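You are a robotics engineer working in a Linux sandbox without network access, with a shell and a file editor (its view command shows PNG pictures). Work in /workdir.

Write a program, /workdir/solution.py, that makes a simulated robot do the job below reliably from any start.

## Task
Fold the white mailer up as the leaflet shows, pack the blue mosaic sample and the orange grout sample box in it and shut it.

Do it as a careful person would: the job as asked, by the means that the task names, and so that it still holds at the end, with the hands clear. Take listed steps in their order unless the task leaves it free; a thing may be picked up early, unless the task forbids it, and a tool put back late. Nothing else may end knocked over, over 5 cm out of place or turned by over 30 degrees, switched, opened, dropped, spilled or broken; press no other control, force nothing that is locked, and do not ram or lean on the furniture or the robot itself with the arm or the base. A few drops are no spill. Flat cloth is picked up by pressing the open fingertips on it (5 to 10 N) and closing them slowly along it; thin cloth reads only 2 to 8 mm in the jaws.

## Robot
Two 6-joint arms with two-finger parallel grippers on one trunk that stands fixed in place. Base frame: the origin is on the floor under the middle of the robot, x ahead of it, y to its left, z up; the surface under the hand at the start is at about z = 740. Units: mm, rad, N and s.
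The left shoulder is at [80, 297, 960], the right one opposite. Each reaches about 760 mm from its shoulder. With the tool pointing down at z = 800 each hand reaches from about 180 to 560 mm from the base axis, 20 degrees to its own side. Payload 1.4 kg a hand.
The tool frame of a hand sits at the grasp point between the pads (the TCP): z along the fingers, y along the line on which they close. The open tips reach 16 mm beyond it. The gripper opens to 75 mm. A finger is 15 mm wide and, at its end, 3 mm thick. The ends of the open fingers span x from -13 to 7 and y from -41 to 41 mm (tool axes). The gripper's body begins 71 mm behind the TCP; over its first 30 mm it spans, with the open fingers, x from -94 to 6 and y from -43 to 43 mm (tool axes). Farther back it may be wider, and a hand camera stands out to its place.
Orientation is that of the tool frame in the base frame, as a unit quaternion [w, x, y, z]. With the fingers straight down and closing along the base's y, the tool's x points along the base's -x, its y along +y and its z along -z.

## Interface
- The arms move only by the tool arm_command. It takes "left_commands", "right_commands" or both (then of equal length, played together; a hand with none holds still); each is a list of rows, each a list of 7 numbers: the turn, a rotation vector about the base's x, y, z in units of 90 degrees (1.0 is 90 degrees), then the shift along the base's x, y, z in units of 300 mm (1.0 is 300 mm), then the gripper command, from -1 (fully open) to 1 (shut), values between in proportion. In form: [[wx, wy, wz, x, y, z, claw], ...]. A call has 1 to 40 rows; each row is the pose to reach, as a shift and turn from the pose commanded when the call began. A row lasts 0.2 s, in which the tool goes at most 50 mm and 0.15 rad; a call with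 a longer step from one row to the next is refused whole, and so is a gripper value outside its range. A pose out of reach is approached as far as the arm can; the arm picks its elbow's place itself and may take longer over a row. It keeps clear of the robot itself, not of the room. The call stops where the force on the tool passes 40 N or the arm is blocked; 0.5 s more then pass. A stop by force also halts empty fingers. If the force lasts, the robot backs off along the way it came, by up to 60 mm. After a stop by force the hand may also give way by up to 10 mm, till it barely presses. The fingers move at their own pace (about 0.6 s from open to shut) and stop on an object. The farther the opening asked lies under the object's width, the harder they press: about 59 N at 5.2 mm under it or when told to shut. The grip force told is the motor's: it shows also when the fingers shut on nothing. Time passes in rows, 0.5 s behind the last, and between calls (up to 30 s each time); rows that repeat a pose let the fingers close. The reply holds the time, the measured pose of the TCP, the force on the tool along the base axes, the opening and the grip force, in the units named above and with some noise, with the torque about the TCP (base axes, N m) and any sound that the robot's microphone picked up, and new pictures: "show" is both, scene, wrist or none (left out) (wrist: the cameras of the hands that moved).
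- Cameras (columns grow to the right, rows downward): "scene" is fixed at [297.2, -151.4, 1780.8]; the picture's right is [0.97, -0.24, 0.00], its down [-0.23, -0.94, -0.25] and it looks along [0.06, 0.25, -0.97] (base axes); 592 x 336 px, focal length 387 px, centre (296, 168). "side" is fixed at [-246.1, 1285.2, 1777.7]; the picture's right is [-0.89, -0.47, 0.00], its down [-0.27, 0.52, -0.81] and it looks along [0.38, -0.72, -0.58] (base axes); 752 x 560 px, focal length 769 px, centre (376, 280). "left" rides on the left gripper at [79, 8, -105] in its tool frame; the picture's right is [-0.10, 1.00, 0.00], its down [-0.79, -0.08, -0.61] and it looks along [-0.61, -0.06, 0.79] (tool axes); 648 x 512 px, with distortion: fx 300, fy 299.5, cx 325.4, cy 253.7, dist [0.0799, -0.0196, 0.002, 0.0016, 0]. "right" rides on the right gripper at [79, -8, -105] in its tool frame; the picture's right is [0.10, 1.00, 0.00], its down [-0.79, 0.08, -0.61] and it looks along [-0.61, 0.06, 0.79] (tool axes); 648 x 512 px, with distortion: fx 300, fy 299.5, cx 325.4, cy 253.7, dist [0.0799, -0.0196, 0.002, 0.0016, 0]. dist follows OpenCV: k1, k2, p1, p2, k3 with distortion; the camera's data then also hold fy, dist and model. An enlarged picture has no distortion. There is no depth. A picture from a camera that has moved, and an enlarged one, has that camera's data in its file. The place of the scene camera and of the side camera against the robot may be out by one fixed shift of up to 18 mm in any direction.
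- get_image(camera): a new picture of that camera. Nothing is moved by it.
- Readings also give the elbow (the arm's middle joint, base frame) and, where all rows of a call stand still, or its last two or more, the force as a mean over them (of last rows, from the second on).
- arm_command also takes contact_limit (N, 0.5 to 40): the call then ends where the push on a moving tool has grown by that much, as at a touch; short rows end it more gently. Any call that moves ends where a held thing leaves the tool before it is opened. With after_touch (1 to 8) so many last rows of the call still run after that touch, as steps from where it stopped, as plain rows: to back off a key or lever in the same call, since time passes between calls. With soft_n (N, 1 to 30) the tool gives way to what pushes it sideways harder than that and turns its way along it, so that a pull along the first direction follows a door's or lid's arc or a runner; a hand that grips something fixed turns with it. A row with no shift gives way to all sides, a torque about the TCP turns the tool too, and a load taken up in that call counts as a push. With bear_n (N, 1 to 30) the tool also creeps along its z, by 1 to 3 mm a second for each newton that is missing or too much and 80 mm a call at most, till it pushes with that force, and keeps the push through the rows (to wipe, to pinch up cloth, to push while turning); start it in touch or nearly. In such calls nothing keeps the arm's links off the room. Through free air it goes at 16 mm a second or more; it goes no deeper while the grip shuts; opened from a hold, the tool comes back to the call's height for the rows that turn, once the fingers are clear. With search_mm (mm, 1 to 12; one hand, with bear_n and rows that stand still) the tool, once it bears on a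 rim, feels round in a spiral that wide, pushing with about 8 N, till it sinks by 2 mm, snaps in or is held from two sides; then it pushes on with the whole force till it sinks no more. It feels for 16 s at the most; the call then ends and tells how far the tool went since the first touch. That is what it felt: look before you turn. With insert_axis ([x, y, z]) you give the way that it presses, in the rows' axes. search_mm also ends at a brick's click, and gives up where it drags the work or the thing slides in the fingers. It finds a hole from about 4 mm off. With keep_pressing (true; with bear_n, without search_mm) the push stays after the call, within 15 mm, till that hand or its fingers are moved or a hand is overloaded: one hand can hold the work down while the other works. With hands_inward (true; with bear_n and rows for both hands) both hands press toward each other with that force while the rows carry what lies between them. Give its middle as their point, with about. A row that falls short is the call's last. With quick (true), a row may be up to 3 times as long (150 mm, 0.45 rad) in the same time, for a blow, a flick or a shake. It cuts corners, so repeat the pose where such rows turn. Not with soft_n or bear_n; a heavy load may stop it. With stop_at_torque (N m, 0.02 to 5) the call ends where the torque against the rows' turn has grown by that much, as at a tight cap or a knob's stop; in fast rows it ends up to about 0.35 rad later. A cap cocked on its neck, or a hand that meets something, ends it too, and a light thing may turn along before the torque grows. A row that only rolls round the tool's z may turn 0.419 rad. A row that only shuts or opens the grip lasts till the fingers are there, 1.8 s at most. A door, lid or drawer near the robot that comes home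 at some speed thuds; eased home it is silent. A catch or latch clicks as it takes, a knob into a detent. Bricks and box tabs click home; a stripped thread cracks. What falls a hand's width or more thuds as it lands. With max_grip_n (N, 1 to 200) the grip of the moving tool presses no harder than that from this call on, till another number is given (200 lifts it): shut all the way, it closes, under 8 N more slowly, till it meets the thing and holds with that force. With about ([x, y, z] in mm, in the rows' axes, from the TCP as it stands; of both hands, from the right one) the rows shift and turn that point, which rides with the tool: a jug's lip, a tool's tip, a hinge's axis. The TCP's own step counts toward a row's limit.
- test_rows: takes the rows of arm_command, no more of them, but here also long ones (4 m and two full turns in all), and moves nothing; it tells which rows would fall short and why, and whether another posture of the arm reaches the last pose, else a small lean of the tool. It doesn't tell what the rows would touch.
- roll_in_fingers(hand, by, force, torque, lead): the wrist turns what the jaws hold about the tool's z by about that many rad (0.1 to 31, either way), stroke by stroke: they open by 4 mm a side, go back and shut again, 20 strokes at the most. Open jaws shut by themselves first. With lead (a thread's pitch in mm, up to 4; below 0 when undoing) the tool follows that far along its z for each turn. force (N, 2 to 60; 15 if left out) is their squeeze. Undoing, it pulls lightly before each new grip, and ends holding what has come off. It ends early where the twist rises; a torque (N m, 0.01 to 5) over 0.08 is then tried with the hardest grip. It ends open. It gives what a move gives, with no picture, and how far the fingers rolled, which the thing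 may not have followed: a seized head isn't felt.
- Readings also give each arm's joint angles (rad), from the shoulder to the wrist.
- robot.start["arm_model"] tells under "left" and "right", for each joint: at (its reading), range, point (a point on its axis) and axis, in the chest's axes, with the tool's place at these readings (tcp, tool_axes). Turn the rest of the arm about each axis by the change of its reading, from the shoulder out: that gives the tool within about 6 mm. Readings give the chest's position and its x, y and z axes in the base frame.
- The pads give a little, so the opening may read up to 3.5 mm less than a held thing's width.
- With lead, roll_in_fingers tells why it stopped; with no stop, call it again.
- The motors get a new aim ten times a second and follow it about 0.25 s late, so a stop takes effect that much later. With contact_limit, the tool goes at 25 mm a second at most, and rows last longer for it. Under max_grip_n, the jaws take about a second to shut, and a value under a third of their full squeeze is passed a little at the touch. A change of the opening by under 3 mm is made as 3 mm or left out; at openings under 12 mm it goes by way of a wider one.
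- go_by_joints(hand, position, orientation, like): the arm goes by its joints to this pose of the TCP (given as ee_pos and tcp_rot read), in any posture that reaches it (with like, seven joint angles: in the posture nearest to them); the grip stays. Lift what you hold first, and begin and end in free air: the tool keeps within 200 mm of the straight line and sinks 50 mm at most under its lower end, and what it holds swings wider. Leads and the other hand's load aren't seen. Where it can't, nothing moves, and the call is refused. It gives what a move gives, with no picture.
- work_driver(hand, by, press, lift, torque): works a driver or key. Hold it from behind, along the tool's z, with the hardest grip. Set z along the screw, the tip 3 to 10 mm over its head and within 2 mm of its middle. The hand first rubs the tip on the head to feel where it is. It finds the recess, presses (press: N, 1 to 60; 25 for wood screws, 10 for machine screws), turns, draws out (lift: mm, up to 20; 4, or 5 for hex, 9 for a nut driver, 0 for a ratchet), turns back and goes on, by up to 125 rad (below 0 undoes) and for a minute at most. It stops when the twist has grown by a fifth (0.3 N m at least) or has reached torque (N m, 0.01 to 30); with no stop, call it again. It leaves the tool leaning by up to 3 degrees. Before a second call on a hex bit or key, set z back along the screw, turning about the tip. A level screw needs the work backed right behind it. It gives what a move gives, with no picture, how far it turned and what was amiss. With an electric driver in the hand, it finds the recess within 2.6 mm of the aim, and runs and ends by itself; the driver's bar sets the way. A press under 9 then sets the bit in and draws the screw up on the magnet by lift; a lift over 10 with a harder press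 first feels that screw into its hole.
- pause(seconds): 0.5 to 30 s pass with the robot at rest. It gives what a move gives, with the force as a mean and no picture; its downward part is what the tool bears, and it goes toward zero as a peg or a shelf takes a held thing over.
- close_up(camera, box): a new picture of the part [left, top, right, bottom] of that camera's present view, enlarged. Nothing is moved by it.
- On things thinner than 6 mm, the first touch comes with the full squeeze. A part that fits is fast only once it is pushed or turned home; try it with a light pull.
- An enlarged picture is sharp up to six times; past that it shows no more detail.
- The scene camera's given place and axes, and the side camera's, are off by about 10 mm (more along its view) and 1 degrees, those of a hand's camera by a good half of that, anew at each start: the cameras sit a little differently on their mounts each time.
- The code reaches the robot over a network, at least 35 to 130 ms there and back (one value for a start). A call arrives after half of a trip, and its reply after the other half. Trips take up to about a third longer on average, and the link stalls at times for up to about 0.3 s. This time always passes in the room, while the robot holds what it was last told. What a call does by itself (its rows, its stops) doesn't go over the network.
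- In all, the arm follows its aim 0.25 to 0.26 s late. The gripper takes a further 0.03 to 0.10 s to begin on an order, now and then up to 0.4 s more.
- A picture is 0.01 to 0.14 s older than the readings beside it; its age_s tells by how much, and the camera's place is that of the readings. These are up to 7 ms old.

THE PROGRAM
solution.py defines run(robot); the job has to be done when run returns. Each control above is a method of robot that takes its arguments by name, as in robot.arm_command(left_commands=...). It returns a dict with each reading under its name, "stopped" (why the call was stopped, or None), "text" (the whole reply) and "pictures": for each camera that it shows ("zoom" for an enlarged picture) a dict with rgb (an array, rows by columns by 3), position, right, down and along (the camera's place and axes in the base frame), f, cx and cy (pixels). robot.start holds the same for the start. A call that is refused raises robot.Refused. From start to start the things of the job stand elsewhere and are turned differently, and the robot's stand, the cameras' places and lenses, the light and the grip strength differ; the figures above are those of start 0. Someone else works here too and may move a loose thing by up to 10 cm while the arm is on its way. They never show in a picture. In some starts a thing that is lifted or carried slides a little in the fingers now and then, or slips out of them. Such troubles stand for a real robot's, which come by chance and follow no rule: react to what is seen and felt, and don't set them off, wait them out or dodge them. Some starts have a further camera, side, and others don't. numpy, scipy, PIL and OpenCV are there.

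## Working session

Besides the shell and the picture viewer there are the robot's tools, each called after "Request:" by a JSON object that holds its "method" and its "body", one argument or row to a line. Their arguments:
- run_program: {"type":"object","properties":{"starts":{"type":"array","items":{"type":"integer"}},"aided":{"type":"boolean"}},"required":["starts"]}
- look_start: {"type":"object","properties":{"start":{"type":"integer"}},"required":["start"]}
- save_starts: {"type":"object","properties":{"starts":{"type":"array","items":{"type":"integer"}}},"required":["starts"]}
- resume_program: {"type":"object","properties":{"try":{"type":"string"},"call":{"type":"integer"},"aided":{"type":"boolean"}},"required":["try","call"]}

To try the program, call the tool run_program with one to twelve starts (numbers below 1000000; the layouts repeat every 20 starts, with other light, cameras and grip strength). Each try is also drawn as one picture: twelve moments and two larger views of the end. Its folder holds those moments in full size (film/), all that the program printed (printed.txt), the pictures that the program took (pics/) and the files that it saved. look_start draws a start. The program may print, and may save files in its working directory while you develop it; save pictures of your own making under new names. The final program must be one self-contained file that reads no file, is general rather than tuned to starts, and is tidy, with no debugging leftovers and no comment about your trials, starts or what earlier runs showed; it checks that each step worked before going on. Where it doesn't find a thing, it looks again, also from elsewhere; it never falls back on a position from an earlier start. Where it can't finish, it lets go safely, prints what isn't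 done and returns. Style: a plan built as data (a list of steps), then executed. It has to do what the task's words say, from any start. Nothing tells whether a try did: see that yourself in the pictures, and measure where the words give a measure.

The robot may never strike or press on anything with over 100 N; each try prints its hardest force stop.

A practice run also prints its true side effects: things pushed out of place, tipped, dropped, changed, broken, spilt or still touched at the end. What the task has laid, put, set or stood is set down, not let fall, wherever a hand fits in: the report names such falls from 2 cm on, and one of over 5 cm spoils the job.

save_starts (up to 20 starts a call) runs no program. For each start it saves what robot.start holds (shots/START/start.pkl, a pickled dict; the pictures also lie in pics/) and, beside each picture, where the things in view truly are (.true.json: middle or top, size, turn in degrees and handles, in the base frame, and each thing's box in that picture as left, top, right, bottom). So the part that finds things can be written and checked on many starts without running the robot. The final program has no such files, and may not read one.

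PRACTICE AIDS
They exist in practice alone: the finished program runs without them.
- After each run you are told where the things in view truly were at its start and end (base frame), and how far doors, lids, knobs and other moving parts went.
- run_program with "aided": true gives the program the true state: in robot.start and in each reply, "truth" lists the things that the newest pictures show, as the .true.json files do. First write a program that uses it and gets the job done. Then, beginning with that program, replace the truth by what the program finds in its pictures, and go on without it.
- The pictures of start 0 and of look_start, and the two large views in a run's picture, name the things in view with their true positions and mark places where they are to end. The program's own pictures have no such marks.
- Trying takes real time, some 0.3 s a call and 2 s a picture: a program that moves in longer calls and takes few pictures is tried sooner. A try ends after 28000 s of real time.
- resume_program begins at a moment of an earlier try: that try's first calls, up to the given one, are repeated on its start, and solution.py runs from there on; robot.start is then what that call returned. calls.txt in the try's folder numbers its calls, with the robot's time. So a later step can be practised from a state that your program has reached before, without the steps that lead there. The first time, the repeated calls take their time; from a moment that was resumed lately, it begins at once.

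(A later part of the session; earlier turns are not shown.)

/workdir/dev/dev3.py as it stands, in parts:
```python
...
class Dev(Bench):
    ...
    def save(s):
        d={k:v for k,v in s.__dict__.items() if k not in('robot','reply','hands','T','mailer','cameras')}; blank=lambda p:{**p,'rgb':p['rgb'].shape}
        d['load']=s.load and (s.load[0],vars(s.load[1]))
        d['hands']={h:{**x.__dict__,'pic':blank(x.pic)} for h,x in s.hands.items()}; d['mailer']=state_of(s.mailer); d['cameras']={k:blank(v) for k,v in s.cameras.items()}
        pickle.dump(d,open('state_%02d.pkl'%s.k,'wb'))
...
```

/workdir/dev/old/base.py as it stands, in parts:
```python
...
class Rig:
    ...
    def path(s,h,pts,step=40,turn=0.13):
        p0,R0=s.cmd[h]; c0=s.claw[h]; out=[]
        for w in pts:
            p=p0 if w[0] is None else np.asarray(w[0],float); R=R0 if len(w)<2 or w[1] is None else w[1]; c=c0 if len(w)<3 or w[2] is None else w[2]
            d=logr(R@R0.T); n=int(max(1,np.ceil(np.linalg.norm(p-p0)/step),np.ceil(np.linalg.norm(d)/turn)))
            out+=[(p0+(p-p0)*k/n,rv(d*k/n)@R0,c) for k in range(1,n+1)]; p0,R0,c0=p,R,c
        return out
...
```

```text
truly, at the end (base frame, mm): white mailer middle [374.0, 109.0, 741.0], turned -84.0 degrees; blue mosaic sample middle [375.0, 142.0, 751.0], turned -174.0 degrees; white mailer inside top [378.0, 110.0, 743.0], turned -84.0 degrees; orange grout sample box middle [382.0, 73.0, 752.0], turned -174.0 degrees; white mailer left wall top middle [363.0, 209.0, 805.0], turned to 86.5 degrees (shut 90.0, open 0.0)
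truly, parts that move: white mailer front wall turns from 90 (shut) to 0 (open) degrees: 0 at the start, -0.2 to 89.5 on the way, 89.3 at the end; white mailer right front ear turns from 90 (shut) to 0 (open) degrees: -0 at the start, -0 to 150.7 on the way, 89.6 at the end; white mailer left front ear turns from 90 (shut) to 0 (open) degrees: -0 at the start, -0 to 156.9 on the way, 89.6 at the end; white mailer right outer wall turns from 90 (shut) to 0 (open) degrees: 0 at the start, 0 to 90.5 on the way, 89.6 at the end; white mailer right wall top turns from 90 (shut) to 0 (open) degrees: 0 at the start, 0 to 99.3 on the way, 91 at the end; white mailer right inner wall turns from 90 (shut) to 0 (open) degrees: 0 at the start, 0 to 108.2 on the way, 88.3 at the end; white mailer left outer wall turns from 90 (shut) to 0 (open) degrees: 0 at the start, -1.3 to 90.6 on the way, 89.6 at the end; white mailer back wall turns from 90 (shut) to 0 (open) degrees: -0 at the start, -0 to 147.8 on the way, 91.1 at the end
The mailer is folded, packed and shut.

start 138: the program ran to its end; ended at 923 s after 645 calls; force stops 0; side effects: none; picture: runs/091_start138/film.png
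truly, at the start (base frame, mm): white mailer middle [309.0, 86.0, 741.0], turned -120.0 degrees; blue mosaic sample middle [268.0, -221.0, 760.0], turned -90.0 degrees; white mailer inside top [313.0, 84.0, 743.0], turned -120.0 degrees; orange grout sample box middle [358.0, -224.0, 761.0], turned -95.0 degrees; white mailer front wall middle [227.0, 134.0, 741.0], turned to 0.0 degrees (shut 90.0, open 0.0); sample board middle [313.0, -222.0, 746.0], turned -92.0 degrees; white mailer back wall middle [392.0, 38.0, 741.0], turned to -0.0 degrees (shut 90.0, open 0.0); white mailer left outer wall middle [378.0, 203.0, 741.0], turned to 0.0 degrees (shut 90.0, open 0.0); white mailer right outer wall middle [241.0, -30.0, 741.0], turned to 0.0 degrees (shut 90.0, open 0.0); white mailer left front ear middle [293.0, 245.0, 741.0], turned to -0.0 degrees (shut 90.0, open 0.0); white mailer left back ear middle [456.0, 150.0, 741.0], turned to 0.0 degrees (shut 90.0, open 0.0); white mailer left wall top middle [395.0, 233.0, 741.0], turned to 0.0 degrees (shut 90.0, open 0.0); white mailer right front ear middle [163.0, 23.0, 741.0], turned to -0.0 degrees (shut 90.0, open 0.0); white mailer right back ear middle [326.0, -72.0, 741.0], turned to 0.0 degrees (shut 90.0, open 0.0); white mailer right lid wing middle [416.0, -110.0, 741.0], turned to 0.0 degrees (shut 90.0, open 0.0); white mailer right wall top middle [224.0, -60.0, 741.0], turned to 0.0 degrees (shut 90.0, open 0.0)
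truly, at the end (base frame, mm): white mailer middle [368.0, 102.0, 741.0], turned -85.0 degrees; blue mosaic sample middle [367.0, 139.0, 751.0], turned -175.0 degrees; white mailer inside top [372.0, 102.0, 743.0], turned -85.0 degrees; orange grout sample box middle [373.0, 70.0, 752.0], turned -174.0 degrees; blue work shorts middle [414.0, -418.0, 772.0], its own corners (two of the hem, then the upper outer ends) [[454.0, -370.0, 741.0], [344.0, -390.0, 741.0], [327.0, -367.0, 766.0], [457.0, -327.0, 745.0]], the middle of its top edge [329.0, -410.0, 785.0], 20% lying open
truly, parts that move: white mailer front wall turns from 90 (shut) to 0 (open) degrees: 0 at the start, -0.1 to 89.5 on the way, 89.4 at the end; white mailer back wall turns from 90 (shut) to 0 (open) degrees: -0 at the start, -0.2 to 148 on the way, 91 at the end; white mailer left outer wall turns from 90 (shut) to 0 (open) degrees: 0 at the start, -1.5 to 90.5 on the way, 89.6 at the end; white mailer right outer wall turns from 90 (shut) to 0 (open) degrees: 0 at the start, 0 to 90.5 on the way, 89.6 at the end; white mailer left front ear turns from 90 (shut) to 0 (open) degrees: -0 at the start, -0 to 154.9 on the way, 89.6 at the end; white mailer left back ear turns from 90 (shut) to 0 (open) degrees: 0 at the start, -30.3 to 157.2 on the way, 89.6 at the end; white mailer left wall top turns from 90 (shut) to 0 (open) degrees: 0 at the start, 0 to 97.8 on the way, 86.6 at the end; white mailer right front ear turns from 90 (shut) to 0 (open) degrees: -0 at the start, -0 to 153.2 on the way, 89.6 at the end
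The mailer is folded, packed and shut.
```

```bash
cd /workdir; cp solution.py dev/solution_091.py; cmp solution.py runs/091_start138/solution.py && echo same; python3 - <<'E'
import glob,os
from PIL import Image, ImageDraw
ds=sorted(glob.glob('runs/091_start*'))
M=Image.new('RGB',(560*3,318*4)); W=Image.new('RGB',(440*4,348*3))
for i,d in enumerate(ds):
    im=Image.open(sorted(glob.glob(d+'/film/*.png'))[-1]).convert('RGB').resize((560,318),Image.LANCZOS); ImageDraw.Draw(im).text((4,4),d[-3:],fill=(255,255,0)); M.paste(im,(560*(i%3),318*(i//3)))
    f=sorted(glob.glob(d+'/pics/*_right.png'),key=lambda f:int(os.path.basename(f).split('_')[0]))[-1]
    im=Image.open(f).convert('RGB').resize((440,348),Image.LANCZOS); ImageDraw.Draw(im).text((4,4),d[-3:],fill=(255,255,0)); W.paste(im,(440*(i%4),348*(i//4)))
M.save('/tmp/end_film2.png'); W.save('/tmp/end_right2.png')
E
ls runs/091_start113/pics | grep png | sort -n | awk -F_ '$1>280 && $1<470' | tr '\n' ' '
```

```text
same
282_zoom.png 283_zoom.png 284_left.png 291_zoom.png 292_zoom.png 293_left.png 324_zoom.png 325_zoom.png 344_zoom.png 345_zoom.png 361_zoom.png 362_zoom.png 377_zoom.png 378_zoom.png 394_zoom.png 395_zoom.png 396_zoom.png 397_zoom.png 399_left.png 400_zoom.png 401_zoom.png 402_left.png 405_left.png 407_left.png 418_zoom.png 419_zoom.png 436_zoom.png 437_zoom.png 447_zoom.png 448_zoom.png 462_zoom.png 463_zoom.png 
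```

View /tmp/end_film2.png

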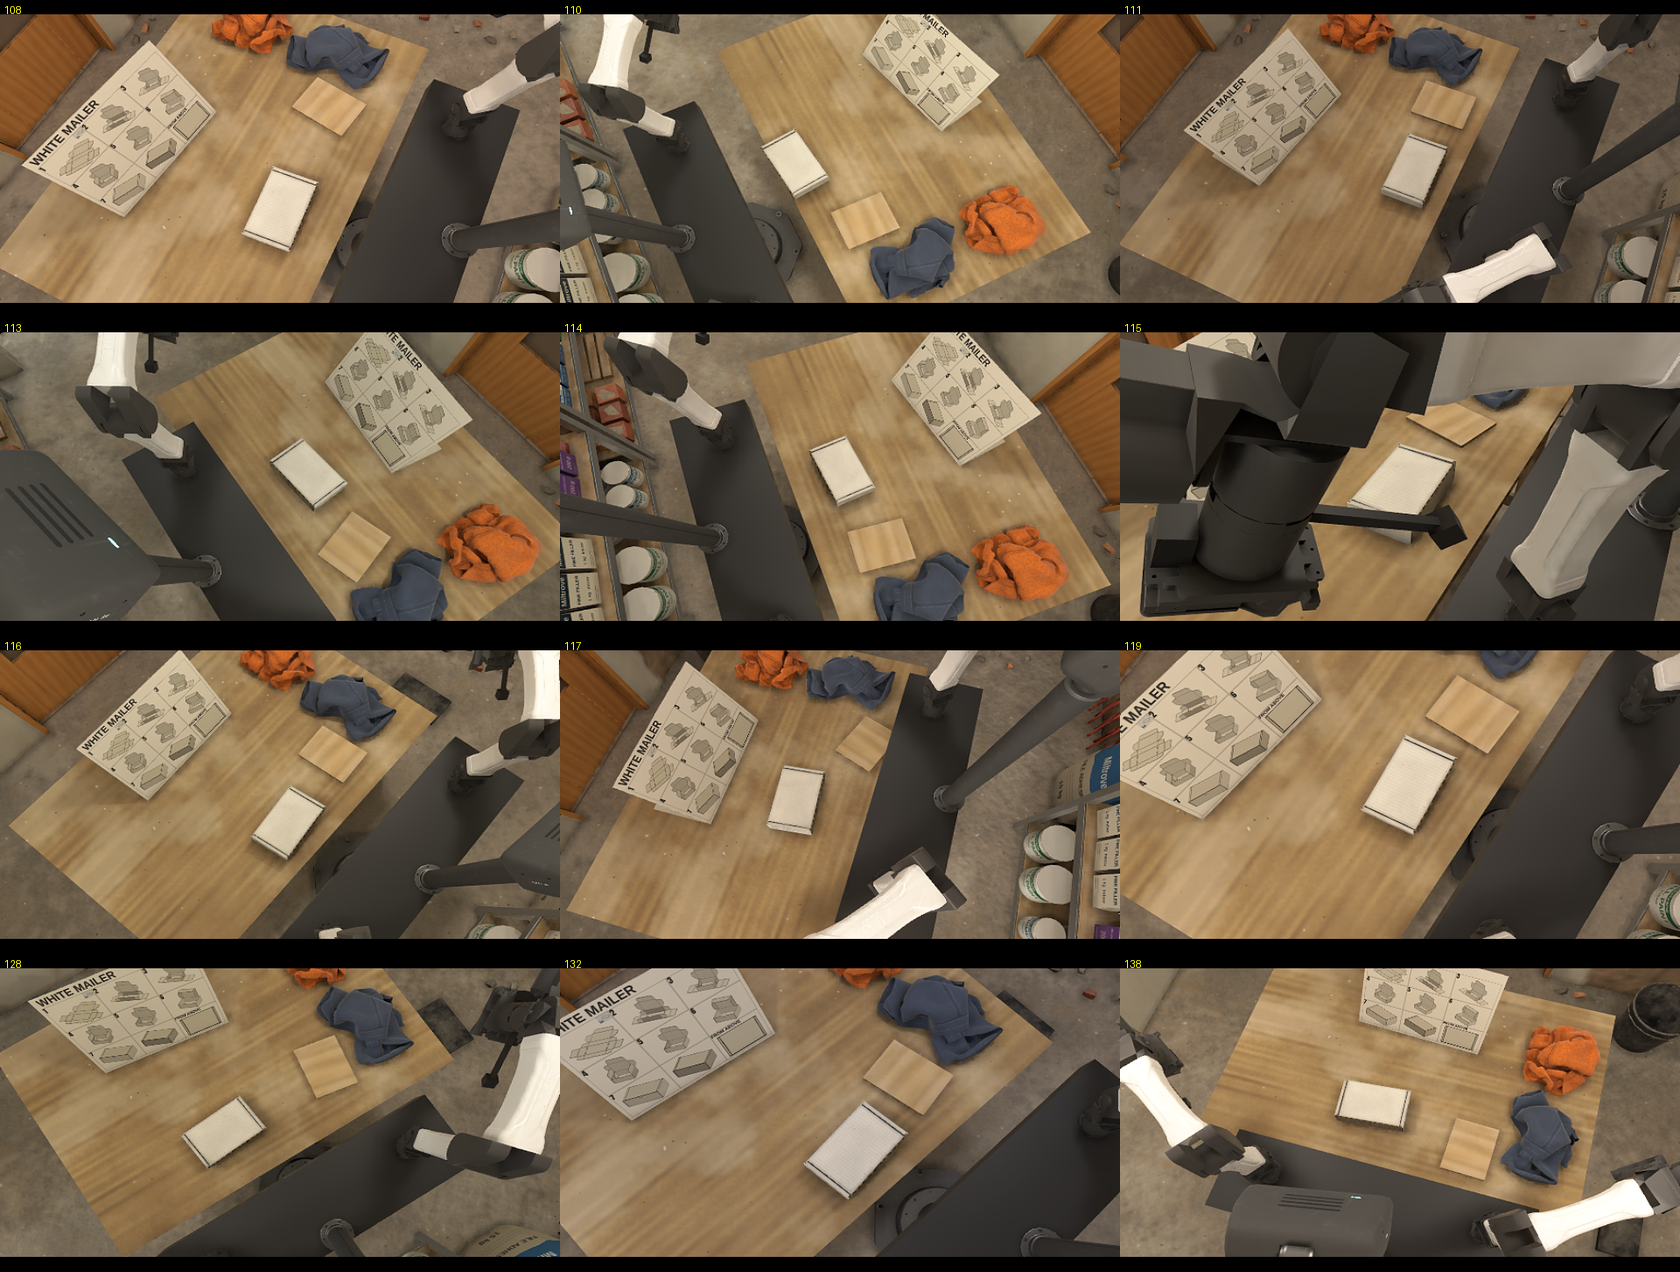

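View /tmp/end_right2.png

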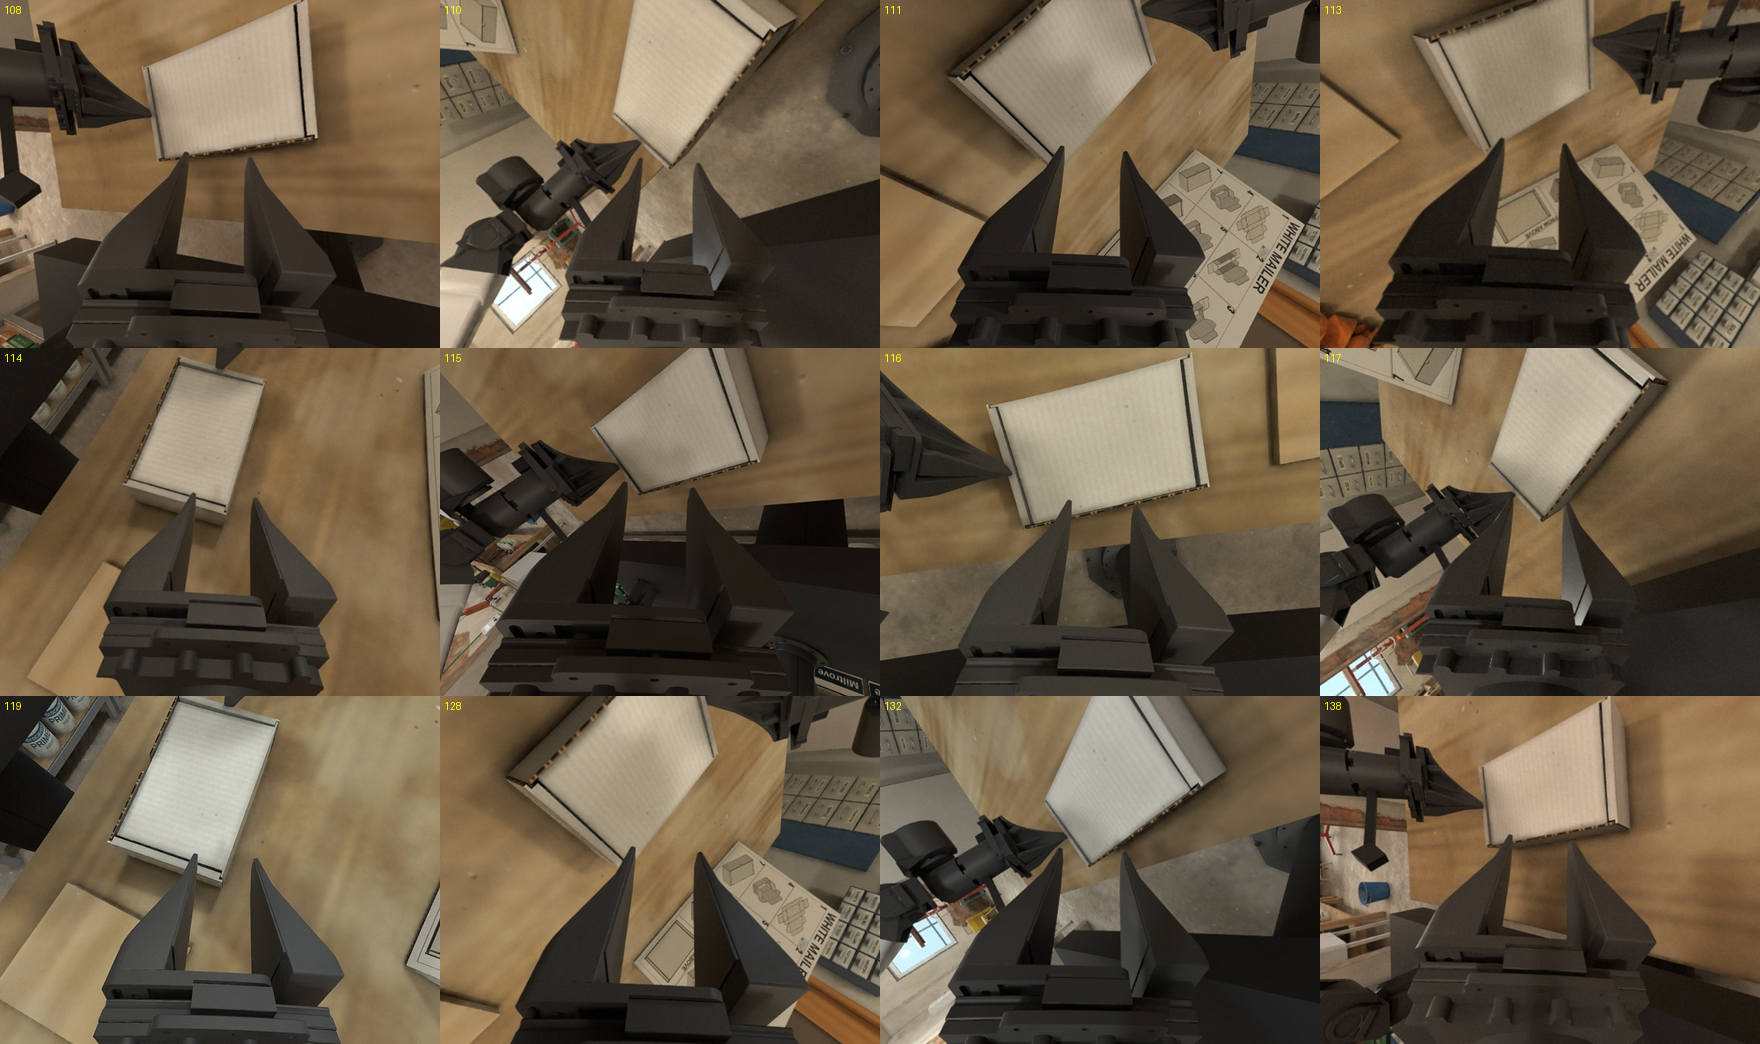

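```bash
cd /workdir; python3 - <<'E'
import glob,os
from PIL import Image
fs=sorted(glob.glob('runs/091_start110/pics/*.png'),key=lambda f:int(os.path.basename(f).split('_')[0]))[-3:]
ims=[Image.open(f).convert('RGB') for f in fs]; ims=[i.resize((int(i.size[0]*460/i.size[1]),460),Image.LANCZOS) for i in ims]
M=Image.new('RGB',(sum(i.size[0] for i in ims),460)); x=0
for i in ims: M.paste(i,(x,0)); x+=i.size[0]
M.save('/tmp/edge110.png')
E
head -16 solution.py; grep -nE 'open\(|pickle|truth|#dev|sleep|trial|earlier|\bruns?\b' solution.py; python3 -m py_compile solution.py && echo compiles
```

```text
"""Folds a flat mailer into a box, packs two samples in it and shuts it."""
import math
import re
from collections import namedtuple
from contextlib import suppress
from itertools import product
import numpy as np
import cv2
from scipy.ndimage import map_coordinates
from scipy.spatial.distance import cdist
from scipy.spatial.transform import Rotation

# ---------------------------------------------------------------- geometry

def vec(*a):
    return np.array(a, float)
2292:def run(robot):
compiles
```

View /tmp/edge110.png

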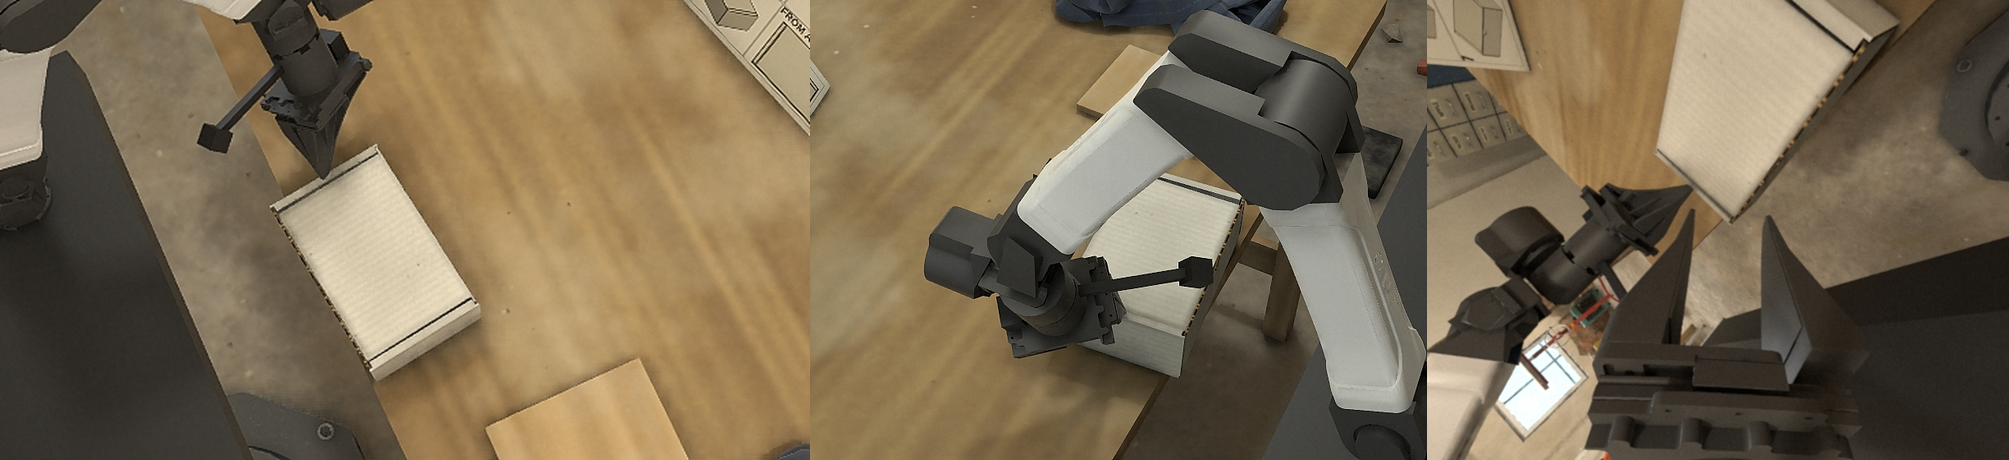

